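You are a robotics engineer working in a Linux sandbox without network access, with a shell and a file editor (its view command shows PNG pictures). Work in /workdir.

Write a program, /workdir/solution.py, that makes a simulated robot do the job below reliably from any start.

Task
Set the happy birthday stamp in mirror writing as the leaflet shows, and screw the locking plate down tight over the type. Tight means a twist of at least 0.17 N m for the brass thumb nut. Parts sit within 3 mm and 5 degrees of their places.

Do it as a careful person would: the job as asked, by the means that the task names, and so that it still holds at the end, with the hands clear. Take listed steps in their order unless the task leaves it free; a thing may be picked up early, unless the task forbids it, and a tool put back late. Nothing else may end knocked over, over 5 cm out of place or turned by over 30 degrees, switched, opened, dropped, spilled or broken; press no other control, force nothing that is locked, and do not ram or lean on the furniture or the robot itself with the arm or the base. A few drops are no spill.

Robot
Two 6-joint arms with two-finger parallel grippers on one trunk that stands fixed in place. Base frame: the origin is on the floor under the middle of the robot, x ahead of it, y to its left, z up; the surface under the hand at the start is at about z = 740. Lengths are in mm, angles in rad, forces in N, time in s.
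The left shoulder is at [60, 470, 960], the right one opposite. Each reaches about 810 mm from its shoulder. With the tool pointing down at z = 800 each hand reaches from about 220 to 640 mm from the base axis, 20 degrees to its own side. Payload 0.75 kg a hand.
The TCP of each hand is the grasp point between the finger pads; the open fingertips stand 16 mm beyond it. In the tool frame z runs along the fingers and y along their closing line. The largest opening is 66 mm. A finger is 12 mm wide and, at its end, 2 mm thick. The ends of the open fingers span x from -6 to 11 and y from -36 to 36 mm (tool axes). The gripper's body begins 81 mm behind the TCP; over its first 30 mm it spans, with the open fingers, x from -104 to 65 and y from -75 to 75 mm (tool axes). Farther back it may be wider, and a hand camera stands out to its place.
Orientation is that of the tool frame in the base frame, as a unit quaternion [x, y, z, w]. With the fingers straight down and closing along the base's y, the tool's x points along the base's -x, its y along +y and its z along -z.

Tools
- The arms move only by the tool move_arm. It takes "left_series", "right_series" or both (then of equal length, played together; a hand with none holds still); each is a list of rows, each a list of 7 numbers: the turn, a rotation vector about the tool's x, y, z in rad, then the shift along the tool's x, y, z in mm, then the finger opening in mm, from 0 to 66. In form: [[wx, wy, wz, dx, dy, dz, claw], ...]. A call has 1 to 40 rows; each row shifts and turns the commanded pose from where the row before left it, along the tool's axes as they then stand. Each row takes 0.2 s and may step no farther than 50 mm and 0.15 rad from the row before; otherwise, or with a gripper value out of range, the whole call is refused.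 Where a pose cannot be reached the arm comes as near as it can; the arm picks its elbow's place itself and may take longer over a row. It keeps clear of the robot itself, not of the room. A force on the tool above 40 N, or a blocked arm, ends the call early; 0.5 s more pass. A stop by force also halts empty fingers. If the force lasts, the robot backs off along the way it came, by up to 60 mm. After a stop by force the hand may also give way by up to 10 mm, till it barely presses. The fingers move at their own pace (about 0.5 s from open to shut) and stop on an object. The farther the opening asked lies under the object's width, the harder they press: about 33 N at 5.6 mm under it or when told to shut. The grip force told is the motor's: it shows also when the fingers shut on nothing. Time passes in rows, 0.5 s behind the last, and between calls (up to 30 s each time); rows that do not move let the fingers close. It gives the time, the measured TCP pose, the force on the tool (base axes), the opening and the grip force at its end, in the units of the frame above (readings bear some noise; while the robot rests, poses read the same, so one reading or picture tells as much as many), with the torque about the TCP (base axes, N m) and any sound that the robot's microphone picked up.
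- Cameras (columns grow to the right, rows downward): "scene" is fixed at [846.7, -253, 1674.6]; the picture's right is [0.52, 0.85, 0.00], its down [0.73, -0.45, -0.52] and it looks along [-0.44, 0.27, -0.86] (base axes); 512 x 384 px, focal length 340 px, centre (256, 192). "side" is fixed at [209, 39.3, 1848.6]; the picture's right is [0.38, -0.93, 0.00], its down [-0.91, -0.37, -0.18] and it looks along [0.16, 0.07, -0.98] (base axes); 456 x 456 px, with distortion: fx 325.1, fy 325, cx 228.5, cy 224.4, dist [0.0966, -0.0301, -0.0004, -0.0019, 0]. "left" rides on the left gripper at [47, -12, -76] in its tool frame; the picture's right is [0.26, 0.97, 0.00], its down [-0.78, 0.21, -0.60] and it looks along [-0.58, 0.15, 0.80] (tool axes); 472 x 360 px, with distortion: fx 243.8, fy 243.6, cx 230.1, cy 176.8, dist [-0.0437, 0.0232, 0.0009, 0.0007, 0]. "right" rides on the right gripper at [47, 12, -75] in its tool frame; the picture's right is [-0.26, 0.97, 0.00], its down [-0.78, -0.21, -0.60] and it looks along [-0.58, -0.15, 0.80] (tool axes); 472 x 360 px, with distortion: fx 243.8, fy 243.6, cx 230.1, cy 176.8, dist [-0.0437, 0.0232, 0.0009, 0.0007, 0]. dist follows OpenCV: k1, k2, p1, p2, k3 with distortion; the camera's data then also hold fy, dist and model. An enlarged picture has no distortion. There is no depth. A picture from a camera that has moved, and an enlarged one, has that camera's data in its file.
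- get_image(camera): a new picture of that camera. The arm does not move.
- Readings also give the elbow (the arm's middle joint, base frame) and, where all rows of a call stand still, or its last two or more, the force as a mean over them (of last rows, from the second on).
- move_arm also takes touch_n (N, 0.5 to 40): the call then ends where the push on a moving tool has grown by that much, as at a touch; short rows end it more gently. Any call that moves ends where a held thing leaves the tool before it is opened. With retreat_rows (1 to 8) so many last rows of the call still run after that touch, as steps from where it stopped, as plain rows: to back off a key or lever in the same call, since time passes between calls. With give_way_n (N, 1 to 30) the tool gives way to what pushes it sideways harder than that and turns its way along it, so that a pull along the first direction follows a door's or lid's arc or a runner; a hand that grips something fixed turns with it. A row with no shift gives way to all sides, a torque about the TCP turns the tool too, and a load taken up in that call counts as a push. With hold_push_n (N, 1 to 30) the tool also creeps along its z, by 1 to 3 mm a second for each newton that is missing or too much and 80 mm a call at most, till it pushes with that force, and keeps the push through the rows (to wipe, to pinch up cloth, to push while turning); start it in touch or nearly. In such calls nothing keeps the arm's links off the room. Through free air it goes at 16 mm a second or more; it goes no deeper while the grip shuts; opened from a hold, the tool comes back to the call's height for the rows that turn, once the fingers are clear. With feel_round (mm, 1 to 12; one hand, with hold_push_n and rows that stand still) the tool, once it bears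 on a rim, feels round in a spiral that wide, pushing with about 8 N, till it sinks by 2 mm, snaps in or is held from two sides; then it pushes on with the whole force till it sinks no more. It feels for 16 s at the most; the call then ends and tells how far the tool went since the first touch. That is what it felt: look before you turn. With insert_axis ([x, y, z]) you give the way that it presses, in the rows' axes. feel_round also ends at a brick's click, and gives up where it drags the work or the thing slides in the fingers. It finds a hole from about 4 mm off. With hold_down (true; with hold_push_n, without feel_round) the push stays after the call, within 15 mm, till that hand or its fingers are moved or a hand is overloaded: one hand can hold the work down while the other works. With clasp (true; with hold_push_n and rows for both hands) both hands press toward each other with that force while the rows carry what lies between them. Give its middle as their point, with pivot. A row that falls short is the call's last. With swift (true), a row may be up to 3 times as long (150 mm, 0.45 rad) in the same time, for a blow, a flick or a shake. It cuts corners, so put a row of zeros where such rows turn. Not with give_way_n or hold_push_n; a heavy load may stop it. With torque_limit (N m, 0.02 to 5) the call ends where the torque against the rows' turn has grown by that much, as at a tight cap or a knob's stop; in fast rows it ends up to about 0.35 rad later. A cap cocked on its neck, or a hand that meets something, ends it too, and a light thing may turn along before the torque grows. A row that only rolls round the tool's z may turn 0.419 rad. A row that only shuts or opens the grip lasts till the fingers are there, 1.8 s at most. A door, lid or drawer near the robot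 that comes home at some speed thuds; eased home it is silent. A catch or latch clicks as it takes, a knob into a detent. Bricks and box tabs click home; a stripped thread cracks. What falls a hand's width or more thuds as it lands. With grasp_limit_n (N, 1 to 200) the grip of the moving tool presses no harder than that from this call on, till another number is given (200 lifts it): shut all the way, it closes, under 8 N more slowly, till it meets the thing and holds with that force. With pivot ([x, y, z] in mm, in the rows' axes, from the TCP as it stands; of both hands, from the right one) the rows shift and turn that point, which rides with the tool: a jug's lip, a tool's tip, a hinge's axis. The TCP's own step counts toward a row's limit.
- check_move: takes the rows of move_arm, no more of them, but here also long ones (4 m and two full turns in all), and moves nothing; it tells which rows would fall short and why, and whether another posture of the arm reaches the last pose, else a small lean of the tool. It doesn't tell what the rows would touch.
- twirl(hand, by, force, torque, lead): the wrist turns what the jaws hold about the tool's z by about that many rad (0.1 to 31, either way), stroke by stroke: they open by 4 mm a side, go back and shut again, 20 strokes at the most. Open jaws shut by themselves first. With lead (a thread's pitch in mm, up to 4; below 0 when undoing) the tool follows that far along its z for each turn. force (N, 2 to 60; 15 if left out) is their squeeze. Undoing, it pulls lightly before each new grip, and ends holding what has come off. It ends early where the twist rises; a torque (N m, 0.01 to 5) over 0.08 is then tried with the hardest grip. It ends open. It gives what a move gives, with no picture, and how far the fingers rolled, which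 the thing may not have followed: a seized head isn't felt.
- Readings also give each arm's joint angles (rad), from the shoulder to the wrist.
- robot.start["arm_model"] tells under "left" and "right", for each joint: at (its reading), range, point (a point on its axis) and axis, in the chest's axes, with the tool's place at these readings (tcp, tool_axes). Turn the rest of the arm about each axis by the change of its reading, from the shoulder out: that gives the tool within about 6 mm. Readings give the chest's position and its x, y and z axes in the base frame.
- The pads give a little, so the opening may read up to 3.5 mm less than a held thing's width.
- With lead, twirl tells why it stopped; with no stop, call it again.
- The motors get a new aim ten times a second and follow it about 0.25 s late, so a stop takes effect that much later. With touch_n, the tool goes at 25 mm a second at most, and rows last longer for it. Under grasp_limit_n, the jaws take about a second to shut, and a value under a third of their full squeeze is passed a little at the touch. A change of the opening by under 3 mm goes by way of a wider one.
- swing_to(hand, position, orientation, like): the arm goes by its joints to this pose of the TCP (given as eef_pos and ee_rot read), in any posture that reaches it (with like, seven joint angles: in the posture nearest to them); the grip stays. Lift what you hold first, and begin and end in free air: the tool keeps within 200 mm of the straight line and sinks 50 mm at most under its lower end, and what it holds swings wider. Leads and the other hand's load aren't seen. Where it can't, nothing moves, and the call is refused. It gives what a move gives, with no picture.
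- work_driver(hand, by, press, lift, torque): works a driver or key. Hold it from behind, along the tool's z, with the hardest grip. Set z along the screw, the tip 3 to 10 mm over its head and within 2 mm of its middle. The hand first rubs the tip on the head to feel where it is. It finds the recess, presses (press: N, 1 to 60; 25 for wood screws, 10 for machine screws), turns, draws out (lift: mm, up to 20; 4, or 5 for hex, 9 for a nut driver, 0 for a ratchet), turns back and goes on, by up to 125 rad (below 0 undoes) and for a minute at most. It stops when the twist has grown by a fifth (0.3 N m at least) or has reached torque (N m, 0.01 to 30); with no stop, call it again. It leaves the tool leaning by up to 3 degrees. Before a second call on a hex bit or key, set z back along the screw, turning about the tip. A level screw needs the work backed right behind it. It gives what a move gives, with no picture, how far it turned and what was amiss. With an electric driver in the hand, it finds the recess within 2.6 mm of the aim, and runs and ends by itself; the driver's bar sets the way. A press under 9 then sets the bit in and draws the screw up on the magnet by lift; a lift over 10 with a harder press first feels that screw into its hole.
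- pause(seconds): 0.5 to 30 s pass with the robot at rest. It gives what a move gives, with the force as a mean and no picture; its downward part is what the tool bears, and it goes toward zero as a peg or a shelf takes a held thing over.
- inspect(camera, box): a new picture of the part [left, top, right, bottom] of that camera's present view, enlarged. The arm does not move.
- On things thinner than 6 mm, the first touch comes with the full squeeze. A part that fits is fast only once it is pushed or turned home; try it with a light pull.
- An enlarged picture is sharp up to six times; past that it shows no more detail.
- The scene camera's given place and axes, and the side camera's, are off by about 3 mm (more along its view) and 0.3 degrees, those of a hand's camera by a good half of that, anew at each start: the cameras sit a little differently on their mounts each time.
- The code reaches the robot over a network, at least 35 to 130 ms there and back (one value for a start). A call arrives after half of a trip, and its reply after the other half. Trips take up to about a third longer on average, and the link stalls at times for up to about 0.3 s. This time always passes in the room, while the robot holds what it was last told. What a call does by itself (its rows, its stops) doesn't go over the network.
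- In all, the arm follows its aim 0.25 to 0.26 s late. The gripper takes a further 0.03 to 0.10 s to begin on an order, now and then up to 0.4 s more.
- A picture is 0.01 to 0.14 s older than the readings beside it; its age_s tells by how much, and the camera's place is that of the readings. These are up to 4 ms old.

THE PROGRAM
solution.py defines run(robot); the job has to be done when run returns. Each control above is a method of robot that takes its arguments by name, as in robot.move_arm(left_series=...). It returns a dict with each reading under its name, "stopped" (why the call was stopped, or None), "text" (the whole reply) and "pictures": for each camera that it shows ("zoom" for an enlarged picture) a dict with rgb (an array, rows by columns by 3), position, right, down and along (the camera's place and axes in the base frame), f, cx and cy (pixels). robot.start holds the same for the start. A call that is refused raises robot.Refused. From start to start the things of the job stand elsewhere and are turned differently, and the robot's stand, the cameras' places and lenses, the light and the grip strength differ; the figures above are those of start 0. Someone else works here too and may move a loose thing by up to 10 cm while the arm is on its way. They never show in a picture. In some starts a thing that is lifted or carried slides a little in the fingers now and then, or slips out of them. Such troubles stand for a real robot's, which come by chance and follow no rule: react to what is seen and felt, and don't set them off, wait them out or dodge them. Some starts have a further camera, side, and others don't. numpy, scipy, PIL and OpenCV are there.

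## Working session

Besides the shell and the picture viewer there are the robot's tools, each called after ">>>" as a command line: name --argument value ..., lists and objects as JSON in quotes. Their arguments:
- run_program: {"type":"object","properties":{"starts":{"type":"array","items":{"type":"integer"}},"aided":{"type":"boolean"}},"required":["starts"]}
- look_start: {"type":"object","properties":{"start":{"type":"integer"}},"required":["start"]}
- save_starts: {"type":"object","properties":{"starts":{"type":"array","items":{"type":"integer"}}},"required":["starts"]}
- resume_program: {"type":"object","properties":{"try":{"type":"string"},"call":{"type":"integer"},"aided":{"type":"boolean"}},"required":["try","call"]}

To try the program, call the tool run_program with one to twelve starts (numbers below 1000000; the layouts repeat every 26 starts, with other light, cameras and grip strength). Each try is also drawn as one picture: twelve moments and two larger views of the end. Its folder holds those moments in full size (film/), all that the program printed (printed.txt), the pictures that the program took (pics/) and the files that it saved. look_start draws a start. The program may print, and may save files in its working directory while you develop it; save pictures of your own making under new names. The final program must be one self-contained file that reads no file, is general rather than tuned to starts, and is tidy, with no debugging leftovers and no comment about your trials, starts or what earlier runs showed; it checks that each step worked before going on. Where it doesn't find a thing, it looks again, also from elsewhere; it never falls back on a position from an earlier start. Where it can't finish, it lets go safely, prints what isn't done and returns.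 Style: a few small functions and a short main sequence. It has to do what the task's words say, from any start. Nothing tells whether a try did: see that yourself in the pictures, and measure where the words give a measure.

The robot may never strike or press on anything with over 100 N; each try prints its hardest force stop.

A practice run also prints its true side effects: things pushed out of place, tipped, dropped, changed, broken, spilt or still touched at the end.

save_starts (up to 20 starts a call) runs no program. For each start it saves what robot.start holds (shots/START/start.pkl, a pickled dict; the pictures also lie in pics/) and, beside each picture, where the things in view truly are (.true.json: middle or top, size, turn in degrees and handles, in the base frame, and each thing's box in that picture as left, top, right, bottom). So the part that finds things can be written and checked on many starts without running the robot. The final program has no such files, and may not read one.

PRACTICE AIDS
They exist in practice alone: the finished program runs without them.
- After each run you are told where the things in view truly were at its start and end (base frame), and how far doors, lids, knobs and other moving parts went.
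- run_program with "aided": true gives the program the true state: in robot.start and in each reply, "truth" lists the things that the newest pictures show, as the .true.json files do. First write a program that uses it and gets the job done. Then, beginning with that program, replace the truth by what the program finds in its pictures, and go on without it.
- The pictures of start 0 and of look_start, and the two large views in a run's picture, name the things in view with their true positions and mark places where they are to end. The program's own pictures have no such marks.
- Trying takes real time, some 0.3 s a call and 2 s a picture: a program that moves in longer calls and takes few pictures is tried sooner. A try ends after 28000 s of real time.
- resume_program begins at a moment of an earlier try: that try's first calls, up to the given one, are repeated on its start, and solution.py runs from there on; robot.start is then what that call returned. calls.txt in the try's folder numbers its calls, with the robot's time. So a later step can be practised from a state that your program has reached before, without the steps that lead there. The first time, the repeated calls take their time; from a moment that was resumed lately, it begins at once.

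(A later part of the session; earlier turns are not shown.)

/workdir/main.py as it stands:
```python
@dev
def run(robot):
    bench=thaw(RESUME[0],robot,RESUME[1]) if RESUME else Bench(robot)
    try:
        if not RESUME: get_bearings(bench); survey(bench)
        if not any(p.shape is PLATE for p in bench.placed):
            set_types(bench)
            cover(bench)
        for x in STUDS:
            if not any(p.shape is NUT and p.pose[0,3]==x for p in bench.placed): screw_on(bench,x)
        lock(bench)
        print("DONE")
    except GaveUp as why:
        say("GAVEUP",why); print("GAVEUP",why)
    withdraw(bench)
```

```bash
cd /workdir; ls; wc -l src/*.py dbg.py main.py; cat mk.sh ed.py; cat src/a_geom.py src/b_vision.py src/c_things.py
```

```text
an1.py
an10.py
an11.py
an12.py
an13.py
an14.py
an15.py
an16.py
an17.py
an18.py
an19.py
an2.py
an20.py
an21.py
an22.py
an23.py
an24.py
an25.py
an26.py
an27.py
an28.py
an29.py
an3.py
an30.py
an31.py
an32.py
an33.py
an34.py
an35.py
an36.py
an37.py
an4.py
an40.py
an41.py
an42.py
an43.py
an44.py
an45.py
an46.py
an47.py
an48.py
an5.py
an50.py
an51.py
an52.py
an6.py
an7.py
an8.py
an9.py
bposes.pkl
cal.pkl
ck.py
data.pkl
dbg.py
dev.py
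e1.py
e2.py
e3.py
e4.py
e5.py
e6.py
e7.py
e8.py
ed.py
faces.pkl
lg.sh
lib
lint.py
log.txt
main.py
main_std.py
mk.sh
mock.py
mon.sh
mon.txt
mont.py
o1.txt
o2.txt
off.py
pics
plantest.py
plates.pkl
points.pkl
res18_1.pkl
res18_26.pkl
res18_29.pkl
res18_36.pkl
res18_38.pkl
res18_41.pkl
res18_42.pkl
runs
sh.py
shots
solution.py
src
src_bak030
src_bak032
src_bak035
start0
tw.py
v
   59 src/a_geom.py
  266 src/b_vision.py
   61 src/c_things.py
  207 src/d_arm.py
   99 src/e_calib.py
   82 src/f_find.py
  237 src/g_world.py
  161 src/h_plan.py
  421 src/i_skills.py
  233 src/j_main.py
   61 dbg.py
   15 main.py
 1902 total
#!/bin/sh
# mk.sh [run call]: dev build, optionally resuming from a checkpoint
cd /workdir; cat src/*.py dbg.py main.py > solution.py
if [ -n "$1" ]; then python -c "
import pickle,glob;P=pickle.load(open(glob.glob('runs/$1*')[0]+'/points.pkl','rb'));print('RESUME=(%r,%d)'%(P[$2],$2))" >> solution.py; else echo "RESUME=None" >> solution.py; fi
python -c "import solution"
def sub(p,a,b,n=1):
    p='/workdir/src/'+p; s=open(p).read(); assert a in s,(p,a); open(p,'w').write(s.replace(a,b) if n==0 else s.replace(a,b,n))
def cut(p,a,b,new):
    p='/workdir/src/'+p; s=open(p).read(); i=s.index(a); j=s.index(b,i) if b else len(s); open(p,'w').write(s[:i]+new+s[j:])
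import contextlib
import itertools

import cv2
import numpy as np
from scipy.optimize import least_squares
from scipy.spatial.transform import Rotation

X, Y, Z = np.eye(3)
DOWN = np.diag([-1.0, 1.0, -1.0])
rad, norm = np.radians, np.linalg.norm


class GaveUp(Exception):
    pass


# ---------------------------------------------------------------- poses (4 x 4, mm)

def rot(vector):
    return cv2.Rodrigues(np.asarray(vector, float))[0]


def frame(turn=np.eye(3), place=(0, 0, 0)):
    pose = np.eye(4)
    pose[:3, :3], pose[:3, 3] = turn, place
    return pose


def shift(*place):
    return frame(place=place)


def spin(vector):
    return frame(rot(vector))


def inv(pose):
    return frame(pose[:3, :3].T, -pose[:3, :3].T @ pose[:3, 3])


def apply(pose, points):
    return np.asarray(points, float) @ pose[:3, :3].T + pose[:3, 3]


def twist(step):
    return frame(rot(step[3:]), step[:3])


def untwist(pose):
    turn = pose[:3, :3]
    sine = (turn - turn.T)[[2, 0, 1], [1, 2, 0]] / 2
    angle = np.arctan2(norm(sine), (np.trace(turn) - 1) / 2)
    vector = sine / np.sinc(angle / np.pi) if angle < 3 else cv2.Rodrigues(turn.copy())[0].ravel()
    return np.r_[pose[:3, 3], vector]


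def heading(pose):
    return np.arctan2(pose[1, 0], pose[0, 0])


# ---------------------------------------------------------------- pictures and wire models

TONES = np.array([[0.33, 0.34, 0.33], [1, -1, 0], [0.35, 0.35, -0.7]], "f4")
FINGER = [[(x, y, z) for x, z, inner, outer in part for y in (inner, outer)] for part in (
    [(-4.5, 16.5, 0, 3), (8.3, 15, 0, 3), (26, -47, 6, 21), (-14, -60, 5, 21)],
    [(22, -45, 7, 21), (30, -52, 8, 23), (34, -60, 9, 23), (30, -68, 9, 23), (-14, -68, 8, 23), (-14, -50, 7, 21)])]


def camera_pose(picture):
    axes = np.array([picture[k] for k in ("right", "down", "along")], float).T
    left, _, right = np.linalg.svd(axes)
    return frame(left @ right, picture["position"])


def zoom_box(picture, pose, point, zoom):
    """The part of a camera's picture that shows a point enlarged."""
    size, local = np.array(picture["rgb"].shape[1::-1]), apply(inv(pose), point)
    half = size / np.clip(zoom, 1, 6) / 2
    middle = np.clip([picture["cx"], picture["cy"]] + picture["f"] * local[:2] / local[2], half, size - half)
    return [round(v) for v in np.r_[middle - half, middle + half]]


def sample(image, pixels, how=cv2.INTER_LINEAR):
    shape = pixels.shape[:-1]
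    grid = pixels.reshape(shape[0], -1, 2).astype("f4")
    return cv2.remap(image, grid, None, how).reshape(shape + image.shape[2:])


class View:
    """An undistorted picture, its camera's pose, its gradients and where nothing blocks the sight."""

    def __init__(self, picture, pose):
        self.rgb, self.pose, self.focal = picture["rgb"], pose, picture["f"]
        self.centre = np.array([picture["cx"], picture["cy"]])
        self.size = np.array(self.rgb.shape[1::-1])
        tone = self.rgb.astype("f4") @ TONES.T
        level = cv2.GaussianBlur(tone[..., 0], (0, 0), 3)[..., None] + 12
        self.gx, self.gy = (cv2.Scharr(tone, -1, *d, scale=1 / 32) / level for d in ((1, 0), (0, 1)))
        self.open = np.pad(np.ones(self.size[::-1] - 6, "u1"), 3)
        self.fields, self.blocks = {}, []

    def pixels(self, local):
        return self.centre + self.focal * local[..., :2] / np.maximum(local[..., 2:], 1)

    def project(self, points):
        return self.pixels(apply(inv(self.pose), points))

    def on_level(self, pixel, height):
        ray = self.pose[:3, :3] @ np.r_[(pixel - self.centre) / self.focal, 1]
        return self.pose[:3, 3] + ray * (height - self.pose[2, 3]) / ray[2]

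    def clear(self, pixels):
        return sample(self.open, pixels[:, None], cv2.INTER_NEAREST)[:, 0] > 0

    def hide(self, points, hidden=True):
        cv2.fillConvexPoly(self.open, cv2.convexHull(self.project(points).astype("i4")), int(not hidden))

    def cover(self, shape, pose, margin):
        """Masks a thing."""
        for box in shape.boxes:
            self.hide(apply(pose, corners_of(box + [[-margin], [margin]])))
        self.fields = {}

    def from_above(self, middle, half, scale):
        """The picture redrawn square to the table, round a point, at `scale` pixels a millimetre."""
        size, pose = int(2 * half * scale), frame(np.diag([1.0, -1, -1]), self.pose[:3, 3])
        local = apply(inv(pose), middle)
        focal, centre = scale * local[2], size / 2 - scale * local[:2]
        rays = np.dstack([*np.meshgrid(np.arange(size) - centre[0], np.arange(size) - centre[1]), np.full((size, size), focal)])
        pixels = self.pixels(rays @ pose[:3, :3] @ self.pose[:3, :3])
        view = View({"rgb": sample(self.rgb, pixels), "f": focal, "cx": centre[0], "cy": centre[1]}, pose)
        view.open &= sample(self.open, pixels, cv2.INTER_NEAREST)
        return view

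    def spots(self, scale):
        """Pixels with sharp edges of several directions round them; `scale` is in pixels a millimetre."""
        xx, xy, yy = (self.gx ** 2).sum(2), (self.gx * self.gy).sum(2), (self.gy ** 2).sum(2)
        sharp = np.maximum((xx + yy) ** 0.5 - cv2.GaussianBlur((xx + yy) ** 0.5, (0, 0), 2.5), 0)
        weight = self.open * sharp ** 2 / (sharp ** 2 + 0.012 ** 2) / (xx + yy + 1e-9)
        xx, xy, yy = (cv2.GaussianBlur(weight * t, (0, 0), 6.5 * scale) for t in (xx, xy, yy))
        corner = (xx + yy) / 2 - np.hypot((xx - yy) / 2, xy)
        peaks = np.argwhere((corner == cv2.dilate(corner, np.ones((2 * int(8 * scale) + 1,) * 2))) & (corner > 0.045))
        return peaks[np.argsort(-corner[tuple(peaks.T)]), ::-1]

    def field(self, blur, border):
        """How near each pixel is to an edge of each of twelve directions."""
        if (blur, border) not in self.fields:
            a, b = (self.gx ** 2 - self.gy ** 2).sum(2), 2 * (self.gx * self.gy).sum(2)
            strength, angle = np.hypot(a, b) ** 0.5, np.arctan2(b, a) / 2
            grid = np.dstack(np.meshgrid(*map(np.arange, self.size)))
            step = np.dstack([np.cos(angle), np.sin(angle)])
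            ridge = (strength >= sample(strength, grid + step)) & (strength >= sample(strength, grid - step))
            edge = ridge * self.open * strength ** 2 / (strength ** 2 + 0.02 ** 2)
            block = np.ones((2 * int(blur / 1.5) + 1,) * 2)
            layers = [edge * np.maximum(np.cos(2 * angle - k * np.pi / 6), 0) ** 3 for k in range(12)]
            layers = np.array([cv2.GaussianBlur(cv2.dilate(e.astype("f4"), block), (0, 0), blur / 2) for e in layers])
            self.fields[blur, border] = np.pad(layers - layers.mean(0), ((0,), (border,), (border,)))
        return self.fields[blur, border]


class Shape:
    """Points on a thing's edges, and the boxes that hide them.

    Signed edges are brighter on their left. On a round thing, the upright lines show only as its outline.
    """

    def __init__(self, lines, boxes, step, signed=(), is_round=False):
        points, ways, flags = [], [], []
        for i, (a, b) in enumerate(np.array([*lines, *signed], float)):
            n = max(1, round(norm((b - a) / step)))
            points += list(a + np.outer((np.arange(n) + 0.5) / n, b - a))
            ways += [(b - a) / norm(b - a)] * n
            flags += [i >= len(lines)] * n
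        self.points, self.ways, self.signed = np.array(points), np.array(ways), np.array(flags)
        self.outline = np.flatnonzero(is_round & (self.ways[:, 2] > 0.9))
        self.boxes = np.array(boxes, float) + [[0.12], [-0.12]]
        self.corners = np.concatenate([corners_of(box) for box in boxes])
        self.middle = (self.corners.min(0) + self.corners.max(0)) / 2

    def seen(self, view, pose):
        """The visible points: index, pixel, direction in the picture, place before the camera."""
        relative = inv(view.pose) @ pose
        hidden = np.zeros(len(self.points), bool)
        for place, boxes in [(pose, self.boxes), *view.blocks]:
            points = apply(inv(place) @ pose, self.points)
            cuts = (boxes[:, :, None] - points) / (apply(inv(place), view.pose[:3, 3]) - points + 1e-6)
            hidden |= (cuts.max(1).min(-1) > np.maximum(cuts.min(1).max(-1), 0)).any(0)
        outward = self.points[self.outline, :2]
        sight = inv(relative)[:2, 3] - outward
        hidden[self.outline] |= abs((sight * outward).sum(1)) > 0.135 * norm(sight, axis=1) * norm(outward, axis=1)
        local = apply(relative, self.points)
        pixels = view.pixels(local)
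        along = view.pixels(local + 0.1 * self.ways @ relative[:3, :3].T) - pixels
        length = norm(along, axis=1)
        k = np.flatnonzero(~hidden & (local[:, 2] > 20) & (length * local[:, 2] > 0.025 * view.focal))
        return k, pixels[k], along[k] / length[k, None], local[k]


def corners_of(box):
    return np.array(list(itertools.product(*zip(*box))), float)


def box_lines(box):
    corners = corners_of(box)
    return [(corners[i], corners[i | bit]) for i in range(8) for bit in (1, 2, 4) if not i & bit]


def loop(corners):
    return list(zip(corners, [*corners[1:], corners[0]]))


def rectangle(x0, x1, y0, y1, z):
    return loop([(x0, y0, z), (x1, y0, z), (x1, y1, z), (x0, y1, z)])


def circle(radius, z, x=0, n=16):
    return [(x + radius * np.cos(a), radius * np.sin(a), z) for a in np.arange(n) * 2 * np.pi / n]


def nearest_edges(view, pixels, along, reach, signed):
    """For each model point: the normal, the distance along it to a fitting edge, and that edge's quality."""
    normal, steps = along[:, ::-1] * [-1, 1], np.arange(-reach - 1, reach + 1.01, 0.5)
    grid = (pixels[:, None, None] + normal[:, None, None] * steps[:, None, None]
            + along[:, None, None] * np.array([[-2.0], [0], [2]]))
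    gx, gy = (sum(np.moveaxis(sample(g, grid), 2, 0)) / 3 for g in (view.gx, view.gy))
    nx, ny = normal[:, 0, None, None], normal[:, 1, None, None]
    across = gx * nx + gy * ny
    strength = norm(across, axis=2) * ~(signed[:, None] & (across[..., 0] > 0))
    middle = strength[:, 1:-1]
    quality = np.maximum(middle - 2 * norm(gx * ny - gy * nx, axis=2)[:, 1:-1], 0)
    quality = quality / (quality + 0.02) * (middle >= strength[:, :-2]) * (middle > strength[:, 2:])
    quality *= sample(view.open, grid[:, 1:-1, 1], cv2.INTER_NEAREST)
    i, j = np.arange(len(pixels)), np.argmax(quality * np.exp(-0.5 * (steps[1:-1] / (0.6 * reach)) ** 2), 1)
    a, b, c = strength[i, j], strength[i, j + 1], strength[i, j + 2]
    return normal, steps[j + 1] + np.clip(0.25 * (a - c) / np.minimum(a - 2 * b + c, -1e-6), -0.5, 0.5), quality[i, j]


def measure(shape, view, pose, reach):
    k, pixels, along, local = shape.seen(view, pose)
    clear = view.clear(pixels) if len(k) else []
    if not any(clear):
        return np.zeros((0, 6)), np.zeros(0), np.zeros(0), k[:0]
    k, local = k[clear], local[clear]
    normal, gap, quality = nearest_edges(view, pixels[clear], along[clear], reach, shape.signed[k])
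    slope = np.c_[normal, -(normal * local[:, :2]).sum(1) / local[:, 2]] * view.focal / local[:, 2:]
    slope = slope @ view.pose[:3, :3].T @ pose[:3, :3]
    return np.c_[slope, np.cross(shape.points[k], slope)], gap, quality, k


def fit(shape, view, pose, spread=(20, 20, 20, 0.2, 0.2, 0.2), reaches=(6, 4, 3, 2, 2), axes=np.eye(3)):
    """Draws the model onto the picture's edges, free by `spread` along and about `axes`. Gives the fit (0 to 1) and pose."""
    root = np.kron(np.eye(2), axes.T @ pose[:3, :3]) / np.array(spread)[:, None]
    first, prior = pose, root.T @ root
    for reach in reaches:
        slopes, gaps, quality, _ = measure(shape, view, pose, reach)
        pull, step = prior @ untwist(inv(first) @ pose), np.zeros(6)
        for _ in range(3):
            weighted = slopes.T * quality / (1 + ((gaps - slopes @ step) / (0.35 * reach)) ** 2) * 2 / reach ** 2
            step = np.linalg.solve(weighted @ slopes + prior, weighted @ gaps - pull)
        pose = pose @ twist(step)
    hits = quality * np.exp(-0.5 * ((gaps - slopes @ step) / (0.4 * reaches[-1])) ** 2)
    return hits.sum() / max(len(hits), min(len(shape.points) / 8, 90)), pose


def support(shape, view, pose):
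    """The share of a model's edges that the picture shows, with most weight on the side where it shows fewest."""
    k, pixels, along, _ = shape.seen(view, pose)
    if len(k) < 20:
        return 0
    normal, gaps, quality = nearest_edges(view, pixels, along, 2, shape.signed[k])
    outward = normal * np.sign((normal * (pixels - view.project(apply(pose, shape.middle)))).sum(1))[:, None]
    sides = np.maximum(outward @ np.array(circle(1, 0, n=12))[:, :2].T, 0) ** 2
    shares = quality * np.exp(-0.5 * (gaps / 0.8) ** 2) @ sides / (np.where(view.clear(pixels), 1, 0.6) @ sides + 0.01 * len(k))
    return (shares.min() + np.median(shares)) / 2 * (sides.mean(0).min() > 0.03)


def evidence(shape, view, pose):
    """How much the picture speaks for a pose: edges that it shows count for it, missing ones against."""
    _, gaps, quality, _ = measure(shape, view, pose, 2)
    return (quality * np.exp(-0.5 * (gaps / 0.9) ** 2) - 0.3).sum()


def layers(along):
    return np.round(np.arctan2(along[:, 1], along[:, 0]) * 12 / np.pi + 6).astype(int) % 12


def glide(shape, view, poses, length, width, step, keep):
    """Shifts the model at each pose within its plane, lengthwise and sideways, and gives the best distinct poses."""
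    grid = np.mgrid[-length:length + 0.1:step, -width:width + 0.1:step].reshape(2, -1).T
    field, found, kept = view.field(3, 1), [], []
    for pose in poses:
        k, _, along, local = shape.seen(view, pose)
        pixels = view.pixels(local.astype("f4") + (grid @ pose[:3, :2].T @ view.pose[:3, :3]).astype("f4")[:, None])
        column, row = np.moveaxis(np.clip(pixels + 1.5, 0, view.size + 1).astype(int), -1, 0)
        scores = field[layers(along), row, column].sum(1)
        found += [(scores[i], pose @ shift(*grid[i], 0)) for i in np.argsort(-scores)[:40]]
    for _, pose in sorted(found, key=lambda f: -f[0]):
        if len(kept) < keep and all(norm(pose[:3, 3] - other[:3, 3]) > 2.2 * step for other in kept):
            kept.append(pose)
    return kept


def search(shape, view, poses, reach, blur, keep):
    """Slides the model at each pose over the picture, by up to `reach` pixels, and gives the best poses."""
    stride = max(1, int(blur / 1.4))
    reach = stride * int(np.ceil(reach / stride))
    field = view.field(blur, 2 * reach + 1)
    windows = np.lib.stride_tricks.sliding_window_view(field, (2 * reach + 1,) * 2, (1, 2))[..., ::stride, ::stride]
    found = []
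    for pose in poses:
        k, pixels, along, local = shape.seen(view, pose)
        near = ((pixels > -reach) & (pixels < view.size + reach - 1)).all(1)
        if near.sum() < 10:
            continue
        column, row = np.round(pixels[near]).astype(int).T + reach + 1
        scores = windows[layers(along[near]), row, column].sum(0) / len(k)
        middle = local[near].mean(0)
        slide = np.array(np.unravel_index(scores.argmax(), scores.shape))[::-1] * stride - reach
        found.append((scores.max(), shift(*view.pose[:3, :2] @ slide * middle[2] / view.focal) @ pose))
    return [pose for _, pose in sorted(found, key=lambda f: -f[0])[:keep]]


def best(results):
    return max(results, key=lambda result: result[0], default=(0, None))


# ---------------------------------------------------------------- the things

TABLE, BOARD = 740, 749
FLOOR, RIM, PLATE_SEAT, NUT_SEAT, STUD_TOP, TYPE_TOP = 12, 17, 19, 23, 38, 45.5        # heights in the holder
TWIST, STROKE = 0.22, 1.3        # N m that a tight nut has to withstand, and rad that it is turned at a time
LEAFLET_STEPS = [["leaf", "flower", "H", "A", "P"], ["P", "Y", "flower", "leaf"], ["B", "I", "R", "T"], ["H", "D", "A", "Y"]]
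POCKETS = [((n - 1) * 8.4 - i * 16.8, y) for n, y in ((9, 16.8), (8, -16.8)) for i in range(n)]
STUDS = (112, -112)
STROKES = {
    "P": [[(4, -5), (4, 5), (-1.5, 5), (-3.5, 3.7), (-3.5, 0.7), (-1.5, -0.5), (4, -0.5)]],
    "Y": [[(-4, 5), (0, -0.2), (4, 5)], [(0, -0.2), (0, -5)]],
    "B": [[(-1.5, 0.3), (-4, -1.3), (-4, -3.4), (-2, -5), (4, -5), (4, 5), (-1.5, 5), (-3.2, 3.6), (-3.2, 1.5), (-1.5, 0.3),
           (4, 0.3)]],
    "I": [[(-2.6, 5), (2.6, 5)], [(0, 5), (0, -5)], [(-2.6, -5), (2.6, -5)]],
    "H": [[(-4, -5), (-4, 5)], [(4, -5), (4, 5)], [(-4, 0), (4, 0)]],
    "A": [[(-4.1, -5), (0, 5), (4.1, -5)], [(-2.7, -2), (2.7, -2)]],
    "R": [[(4, -5), (4, 5), (-1.5, 5), (-3.5, 3.7), (-3.5, 0.8), (-1.5, -0.4), (4, -0.4)], [(-0.3, -0.5), (-4, -5)]],
    "T": [[(-4, 5), (4, 5)], [(0, 5), (0, -5)]],
    "D": [[(4, -5), (4, 5), (-0.5, 5), (-4, 2.3), (-4, -2.3), (-0.5, -5), (4, -5)]],
    "leaf": [[(x * (1 - y * y / 25), y) for y in range(-5, 6)] for x in (-2.6, -1.2, 1.2, 2.6)],
    "flower": [[(x, y)] + [(x + u, y + v) for u, v, _ in circle(1, 0)] for x, y, _ in circle(3.5, 0, n=12)[1::2] + [(0, 0, 0)]]}
INKS = {"flower": (0.5, -1, 0.4), "leaf": (-1, 0.7, -0.1)}        # how their colours stand out, in log RGB
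SYMMETRIC = ("H", "I", "leaf", "flower")

TYPE_BOXES = np.array([[(-6.9, -10.85, 0), (6.9, 10.85, 5.9)], [(-6.9, -7.4, 5.9), (6.9, 7.4, 29.6)],
                       [(-6.1, -6.6, 29.6), (6.1, 6.6, 31.6)]])
TYPE_LINES = box_lines(TYPE_BOXES[1]) + rectangle(-6.1, 6.1, -6.6, 6.6, 31.6)
TYPE = Shape(box_lines(TYPE_BOXES[0]) + TYPE_LINES, TYPE_BOXES, 1.5)
NUT_PARTS = [(6.8, 0, 4), (12, 4, 14)]        # hub and disc: radius, bottom, top
NUT = Shape([line for radius, z in [(3.9, 0), (6.8, 0), (12, 4), (12, 14), (3.9, 14)] for line in loop(circle(radius, z, n=int(3.4 * radius)))]
            + [line for radius, low, high in NUT_PARTS for line in zip(circle(radius, low, n=24), circle(radius, high, n=24))],
            [[(-x, -y, low), (x, y, high)] for radius, low, high in NUT_PARTS for x, y, _ in circle(radius, 0, n=24)[1:6]], 2.5, is_round=True)
PLATE_TOP = (rectangle(-126, 126, -29, 29, 4) + rectangle(-76, 76, -29, 29, 4)[1::2]
             + [((-76, y, 4), (76, y, 4)) for y in (-24.9, -8.7, 8.7, 24.9)])
PLATE_BOXES = np.array([[(-126, -29, 0), (-76.2, 29, 4)], [(76.2, -29, 0), (126, 29, 4)], [(-126, -8.7, 0), (126, 8.7, 4)],
                        [(-126, 24.9, 0), (126, 29, 4)], [(-126, -29, 0), (126, -24.9, 4)]])
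PLATE = Shape(PLATE_TOP + rectangle(-126, 126, -29, 29, 0) + [line for x in STUDS for line in loop(circle(3.9, 4, x, 8))],
              PLATE_BOXES, (5, 3, 3))
WORK_BOARD = Shape(rectangle(-160, 160, -340, 340, 0), [[(-160, -340, -9), (160, 340, 0)]], 8)
LEAFLET = Shape(rectangle(0, 297, -210, 210, 0) + rectangle(197, 229, 73, 194, 0) + rectangle(27, 60, -195, -73, 0)
                + rectangle(104, 140, 83, 200, 0), [[(0, -210, -3), (297, 210, 0)]], 6)


def stamp_with(parts):
    """The holder with the parts that are in it. The few edges across its length are marked more densely."""
    lines = rectangle(-127, 127, -34.6, 34.6, RIM)[1:]
    boxes = [[(-127, -34.6, 0), (127, 34.6, RIM)]] + [[(x - 3, -3, RIM), (x + 3, 3, STUD_TOP)] for x in STUDS]
    stripe, free = rectangle(-99.2, 99.2, -34, -29.8, RIM + 0.5), set(POCKETS)
    for part in parts:
        place = part.pose[:3, 3]
        boxes += list(part.shape.boxes + place)
        free = {pocket for pocket in free if norm(place[:2] - pocket) > 1}
        lines += [line + place for line in (PLATE_TOP if part.shape is PLATE else TYPE_LINES)]
    signed = [(b, a) for y in (16.8, -16.8) for a, b in rectangle(-127, 127, y - 11.6, y + 11.6, RIM)[::2]]
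    signed += [(b, a) for x, y in sorted(free) for a, b in rectangle(x - 7.65, x + 7.65, y - 11.6, y + 11.6, RIM)[1::2]]
    return Shape(lines, boxes, (7, 3, 6), signed + stripe + stripe[1::2] * 4)


HOLDER = stamp_with([])
```

```bash
cd /workdir; cat src/d_arm.py src/e_calib.py
```

```text
# ---------------------------------------------------------------- the arms

JOINTS = [0, 1, 3, 4, 5, 6]
LINKS = np.array([(0, 0, 0), (59.55, 0, 300), (0, 0, 300), (0, 0, 0), (0, 0, 0), (0, 0, 199.7)])
SAG = np.array([0, 4.1, 3, 12, 8, 0]) * 1e-5           # rad per mm of the hand's lever
STRAIGHTEST = 0.375                                    # the least elbow reading that the arm follows well
FRICTION = np.array([4.7, 11.6, 6.7, 1.3, 1.2, 6.5]) * 1e-3


def quaternion(pose):
    vector = untwist(pose)[3:]
    return [*map(float, vector * np.sinc(norm(vector) / 2 / np.pi) / 2), float(np.cos(norm(vector) / 2))]


class Arm:
    """One arm. Poses are true ones: `offset` and `mount` hold what calibration found."""

    def __init__(self, robot, name):
        model = robot.start["arm_model"][name]
        self.robot, self.name, self.side = robot, name, 1 if name == "right" else -1
        self.shoulder = np.add(model["point"][1], np.round(robot.start["chest position"]))
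        self.limits = np.array(model["range"])[JOINTS].T
        self.offset, self.way, self.claw, self.parked = np.zeros(6), np.zeros(6), 66, False
        self.read(robot.start)
        self.aim, self.lens = self.joints, robot.start["pictures"][name]
        self.mount = self.nominal_mount = inv(self.pose) @ camera_pose(self.lens)
        self.normal = np.tile(np.eye(2) * 2, (6, 1, 1))
        self.moment = 2 * np.c_[SAG * 300, FRICTION]

    def read(self, reply):
        self.joints = np.array(reply[self.name + "_joint angles"])[JOINTS]
        self.gap, self.pose = reply[self.name + "_finger_gap"], self.chain(self.joints + self.offset)[0]
        self.torque = -self.chain(self.joints)[0][:3, 2] @ reply[self.name + "_wrist_torque"]
        return reply

    def chain(self, joints):
        """The tool's pose, and each joint's axis and place."""
        turn, place, axes, places = np.eye(3), self.shoulder, [], []
        for angle, axis, link in zip(joints, (Z * self.side, Y, Y, Z * self.side, Y, Z * self.side), LINKS):
            axes.append(turn @ axis)
            places.append(place)
            turn = turn @ rot(axis * angle)
            place = place + turn @ link
        return frame(turn, place), np.array(axes), np.array(places)

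    def solutions(self, poses):
        """The joint readings for many tool poses, and the room left: mm of reach, or centiradians of a joint."""
        wrist, upper = poses[:, :3, 3] - LINKS[5, 2] * poses[:, :3, 2] - self.shoulder, norm(LINKS[1])
        span, crook = norm(wrist, axis=1), np.arctan2(LINKS[1, 0], LINKS[1, 2])
        reach = norm(upper * Z + rot(Y * (STRAIGHTEST + self.offset[2] - crook)) @ LINKS[2])
        waist, bend = np.arctan2(wrist[:, 1], wrist[:, 0]), np.arccos((np.minimum(span, reach) ** 2 - upper ** 2 - 9e4) / (600 * upper))
        lift = np.arccos(wrist[:, 2] / span) - np.arctan2(300 * np.sin(bend), upper + 300 * np.cos(bend))
        hand = Rotation.from_euler("ZY", np.c_[waist, lift + bend]).inv().as_matrix() @ poses[:, :3, :3]
        joints = np.c_[self.side * waist, lift - crook, bend + crook, self.side * np.arctan2(hand[:, 1, 2], hand[:, 0, 2]),
                       np.arccos(hand[:, 2, 2]), self.side * np.arctan2(hand[:, 2, 1], -hand[:, 2, 0])] - self.offset
        angles = np.c_[joints - self.limits[0], self.limits[1] - joints, 1.8 - abs(joints[:, 3]), joints[:, 4] - 0.25]
        return joints, np.c_[reach - span, span - 130, 100 * angles - 3].min(1)

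    def solve(self, pose, margin=1):
        joints, room = self.solutions(pose[None])
        return joints[0] if room[0] > margin else None

    def drag(self, joints):
        """What pulls each joint off its aim: the hand's lever and the way it last turned."""
        pose, axes, places = self.chain(joints)
        return np.c_[np.cross(axes, apply(pose, -110 * Z) - places)[:, 2] / 300, self.way]

    def gains(self):
        return np.linalg.solve(self.normal, self.moment[..., None])[..., 0]

    def play(self, aims, claw=None, **options):
        """Sends joint aims as rows, one row each unless it is too long."""
        self.claw, self.parked, rows = self.claw if claw is None else float(claw), False, []
        for start, end in zip([self.aim, *aims], aims):
            step = untwist(inv(self.chain(start)[0]) @ self.chain(end)[0])
            n = 1 + int(max(norm(step[:3]) / 48, norm(step[3:]) / (0.145 if any((end - start)[:5]) else 0.41)))
            rows += [[*(np.r_[step[3:], rot(-step[3:] * k / n) @ step[:3]] / n).round(7).tolist(), self.claw] for k in range(n)]
        self.aim = aims[-1]
        for i in range(0, len(rows), 40):
            reply = self.read(self.robot.move_arm(**{self.name + "_series": rows[i:i + 40]}, **options))
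            if reply["stopped"]:
                say("stopped", reply["stopped"])
                self.resync()
                break
        return reply

    def follow(self, path, claw=None, pace=40):
        """Goes through joint readings, easing out, with aims that allow for sag and friction."""
        path = np.array([self.joints, *path])
        fine = np.concatenate([np.linspace(a, b, 4, endpoint=False) for a, b in zip(path, path[1:])] + [path[-1:]])
        poses = [self.chain(joints)[0] for joints in fine]
        steps = np.array([untwist(inv(a) @ b) for a, b in zip(poses, poses[1:])])
        rows = np.r_[0, np.cumsum(np.maximum(norm(steps[:, :3], axis=1) / pace, norm(steps[:, 3:], axis=1) / 0.125))]
        ease = min(1, rows[-1]) * np.array([0.4, 0.1, 0])
        marks = np.r_[np.linspace(0, max(rows[-1] - 1, 0), int(np.ceil(rows[-1])))[1:], rows[-1] - ease]
        gains, anchor, aims = self.gains(), self.joints.copy(), []
        for joints in np.array([np.interp(marks, rows, column) for column in fine.T]).T:
            turning = abs(joints - anchor) > 0.002
            self.way[turning], anchor[turning] = np.sign(joints - anchor)[turning], joints[turning]
            if not aims:
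                aims.append(self.joints + (self.drag(self.joints) * gains).sum(1))
            aims.append(joints + (self.drag(joints) * gains).sum(1))
        if self.play(aims, claw)["stopped"]:
            return
        if abs(self.joints - path[-1]).max() > (0.022 if pace >= 40 else 0.05):
            say("resync", pace, (self.joints - path[-1]) * 1e3)
            self.resync()
            if pace >= 40:
                self.follow(path[-1:], pace=15)
        elif pace >= 40:
            drag = self.drag(self.joints) * (abs(path[-1] - path[-2]) > 0.01)[:, None]
            self.normal += drag[:, :, None] * drag[:, None]
            self.moment += drag * (self.aim - self.joints)[:, None]

    def straight(self, start, end):
        """Joint readings along the straight line between two tool poses, as far as it is in reach."""
        step = untwist(inv(start) @ end)
        n = 1 + int(max(norm(step[:3]) / 12, norm(step[3:]) / 0.1))
        joints, room = self.solutions(np.array([start @ twist(step * k / n) for k in range(1, n + 1)]))
        return list(joints[room > -8]) or [self.joints]

    def line(self, pose, claw=None, pace=15):
        self.follow(self.straight(self.pose, pose), claw, pace)

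    def rates(self, point):
        """How a point on the tool shifts and turns with each joint."""
        _, axes, places = self.chain(self.joints + self.offset)
        return np.c_[np.cross(axes, point - places), axes].T

    def trim(self, point, step, turn=0.0, sink=0.0):
        """Joint changes that move a point on the tool sideways and turn it, by the wrist, and sink it, by the shoulder."""
        rates, change = self.rates(point), np.zeros(6)
        change[1] = -sink / rates[2, 1]
        change[3:] = np.linalg.solve(rates[[0, 1, 5], 3:], np.r_[step[:2], turn] - rates[[0, 1, 5], 1] * change[1])
        return np.clip(change, -0.08, 0.08)

    def nudge(self, change, rows=1):
        """Turns joints by small amounts, against their friction, and leaves them all at ease so that none creeps on."""
        friction, way = self.gains()[:, 1], np.sign(change) * (abs(change) > 0.001)
        start, self.way = self.aim - self.way * friction, np.zeros(6)
        pushed = np.linspace(start, start + change, rows + 1)[1:] + way * friction
        return self.play([*pushed, pushed[-1], start + change])

    def relax(self, ease):
        """Stops pressing: the aims come to where the joints are, but for `ease`, by which they differ in free air."""
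        self.way = np.zeros(6)
        return self.play([self.joints + ease])

    def wiggle_down(self, point, miss, turn, depth, radius, sway):
        """Moves a point on the tool by `miss`, then presses it `depth` deeper while the wrist circles for the opening."""
        start = self.aim + self.trim(point, miss, turn, -miss[2])
        start[1] += (1 - self.way[1]) * self.gains()[1, 1]
        self.way[1], sink, aims = 1, self.trim(point, 0 * X, 0, depth), [(self.aim + start) / 2, start]
        for k in range(15):
            size, share = min(1, (k + 2) / 8, (14 - k) / 2), np.full(6, k / 14)
            share[1] = min(1, (k + 1) * 1.7 / depth)
            aims.append(start + sink * share + size * self.trim(point, rot(Z * k * 1.05) @ X * radius, sway * np.sin(k * 1.7)))
        return self.play(aims)

    def rolled(self):
        return self.aim[5] * self.side

    def roll(self, angle, step, claw, **options):
        """Sets the fingers, then turns the last joint alone to `angle`, counted clockwise from above."""
        change = (angle - self.rolled()) * self.side
        turns = np.linspace(0, change, 1 + int(np.ceil(abs(change) / step)))
        return self.play([self.aim + np.eye(6)[5] * turn for turn in turns], claw, **options)

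    def resync(self):
        """Sets the commanded pose anew to where the arm is, as rows only tell its changes."""
        self.way = np.zeros(6)
        self.aim = self.joints + (self.drag(self.joints) * self.gains()).sum(1)
        pose, like = self.chain(self.aim)[0], np.insert(self.aim, 2, 0).tolist()
        with contextlib.suppress(self.robot.Refused):
            self.read(self.robot.swing_to(hand=self.name, position=pose[:3, 3].tolist(), orientation=quaternion(pose), like=like))

    def grip(self, claw):
        self.play([self.aim] * 2, claw)

    def look(self, point, zoom):
        """An enlarged picture round a point, with the fingers masked."""
        camera = self.pose @ self.mount
        reply = self.robot.inspect(camera=self.name, box=zoom_box(self.lens, camera, point, zoom))
        view = View(reply["pictures"]["zoom"], camera)
        for side, part in itertools.product((1, -1), FINGER):
            view.hide(apply(self.pose, (part + Y * (self.gap / 2 + 0.3)) * [1, side, 1]))
        return view

    def vantage(self, point, distance, yaw=0.0, slant=0):
        """The steepest pose in reach, from `slant` degrees on, from which the camera sees a point above the fingers."""
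        home = np.cross(Z, self.shoulder - point)
        for lean in rad(np.arange(slant, 70, 5)):
            turn = rot(home / norm(home) * lean) @ rot(Z * yaw) @ np.array([Y, X, -Z])
            pose = frame(turn, point) @ shift(0, 0, -distance) @ spin(-0.4 * X) @ inv(self.mount)
            if self.solve(pose, 8) is not None:
                return pose
        return None

    def home(self):
        return frame(DOWN, self.shoulder + [200, -40 * self.side, 40])

    def go_home(self):
        """Parks the hand, which has to be high above the table."""
        self.follow([self.solve(self.home())], 66)
        self.parked = True


# ---------------------------------------------------------------- the large things, and calibration on the holder

def fixed_views(robot, point, width):
    """Enlarged pictures of the fixed cameras, about `width` mm wide at the point."""
    views = []
    for name in sorted(set(robot.start["pictures"]) & {"scene", "side"}):
        picture = robot.start["pictures"][name]
        pose = camera_pose(picture)
        zoom = picture["rgb"].shape[0] * norm(pose[:3, 3] - point) / picture["f"] / width
        views.append(View(robot.inspect(camera=name, box=zoom_box(picture, pose, point, zoom))["pictures"]["zoom"], pose))
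    return views


def anywhere(shape, view, middle, yaws, reach, base=np.eye(4)):
    """A large thing up to `reach` mm from `middle`, at one of the yaws: fit and pose."""
    poses = [shift(*middle) @ spin(Z * yaw) @ base for yaw in rad(yaws)]
    half = reach + np.ptp(shape.corners, axis=0).max() / 2
    above = view.from_above(apply(poses[0], shape.middle), half, 230 / half)
    poses = search(shape, above, poses, int(reach * 230 / half), 2.6, 6)
    if shape.signed.any():
        poses = [p @ spin(Z * turn) @ shift(8.4 * k, 0, 0) for p in poses for turn in (0, np.pi) for k in range(-2, 3)]
        poses = search(shape, above, poses, 3, 1.5, 10)
    return best(fit(shape, view, pose, (6, 6, 1.5, 0.01, 0.01, 0.05), (4, 3, 2)) for pose in poses)


def seek(arms, views, name, shape, middle, *where):
    """A large thing's pose in the fixed cameras' views; where these leave doubt, the hands look too."""
    score, pose = best(anywhere(shape, view, middle, *where) for view in views)
    for arm in arms:
        vantage = arm.vantage(middle, 420)
        if score < 0.45 and vantage is not None:
            arm.follow([arm.solve(vantage)])
            score, pose = best([(score, pose), anywhere(shape, arm.look(middle, 1), middle, *where)])
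            arm.go_home()
    say("seek", name, score, pose is None or deg(pose))
    if score < 0.3:
        raise GaveUp(f"the {name} is not to be seen")
    return pose


def level(pose, height):
    return shift(*pose[:2, 3], height) @ spin(Z * heading(pose))


def holder_near(view, guess, rough):
    """The holder where it is expected; `rough` if the arm is not calibrated yet."""
    sight = guess[:3, 3] - view.pose[:3, 3]
    poses = [shift(*sight * k) @ guess @ spin(Z * yaw) for k in ((-0.06, -0.03, 0, 0.03, 0.06) if rough else (0,))
             for yaw in rad(np.arange(-10, 10.1, 1.25) if rough else (-1.5, 0, 1.5))]
    found = best(fit(HOLDER, view, p) for p in search(HOLDER, view, poses, 60 if rough else 16, 3, 6 if rough else 2))
    if found[1] is None or not rough:
        return found
    return best([found] + [fit(HOLDER, view, found[1] @ shift(x, 0, 0)) for x in (-16.8, 16.8)])


def adjust(arms, sightings, guess):
    """Sets the joint offsets and camera mounts that explain all sightings of the holder. Gives its pose and the misfit."""
    spread = np.r_[np.tile([0.05] * 6 + [1.5] * 3 + [0.004] * 3, 2), 7, 7, 0.015]

    def unpack(x):
        x = x * spread
        for arm, part in zip(arms, x[:24].reshape(2, 12)):
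            arm.offset, arm.mount = part[:6], arm.nominal_mount @ twist(part[6:])
            arm.pose = arm.chain(arm.joints + arm.offset)[0]
        return guess @ shift(*x[24:26], 0) @ spin(Z * x[26])

    def misfit(x):
        back = inv(unpack(x))
        return np.concatenate([x, *(untwist(back @ arm.chain(joints + arm.offset)[0] @ arm.mount @ seen)
                                    / [0.8, 0.8, 1.2, 0.015, 0.006, 0.005] for arm, joints, seen in sightings)])

    result = least_squares(misfit, np.zeros(27), loss="soft_l1", f_scale=2, ftol=1e-4)
    STATE["resid"] = result.fun[27:].reshape(-1, 6)
    return unpack(result.x), np.sqrt(np.mean(result.fun[27:] ** 2))


def calibrate(arms, guess):
    """Looks at the holder from several sides with each hand. Gives the holder's pose, or None if the sightings disagree."""
    holder, sightings = guess, []
    for arm in arms:
        count = 0
        for yaw, distance in ((0, 230), (0.3, 180), (1.5, 170), (2.9, 190), (-0.6, 150), (-1.7, 170), (-2.8, 190), (0.8, 240)):
            middle = apply(holder, Z * RIM)
            pose = arm.vantage(middle, distance, heading(holder) % np.pi - np.pi / 2 + yaw * arm.side)
            if pose is None or count == 6:
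                continue
            arm.follow([arm.solve(pose)])
            view = arm.look(middle, distance / 160)
            score, seen = holder_near(view, holder, count < 2)
            note("cal", view, [(HOLDER, seen)], score)
            if score > 0.35:
                sightings.append((arm, arm.joints, inv(view.pose) @ seen))
                (holder, misfit), count = adjust(arms, sightings, guess), count + 1
        arm.go_home()
        if count < 3:
            return None
    return holder if misfit < 1.5 else None
```

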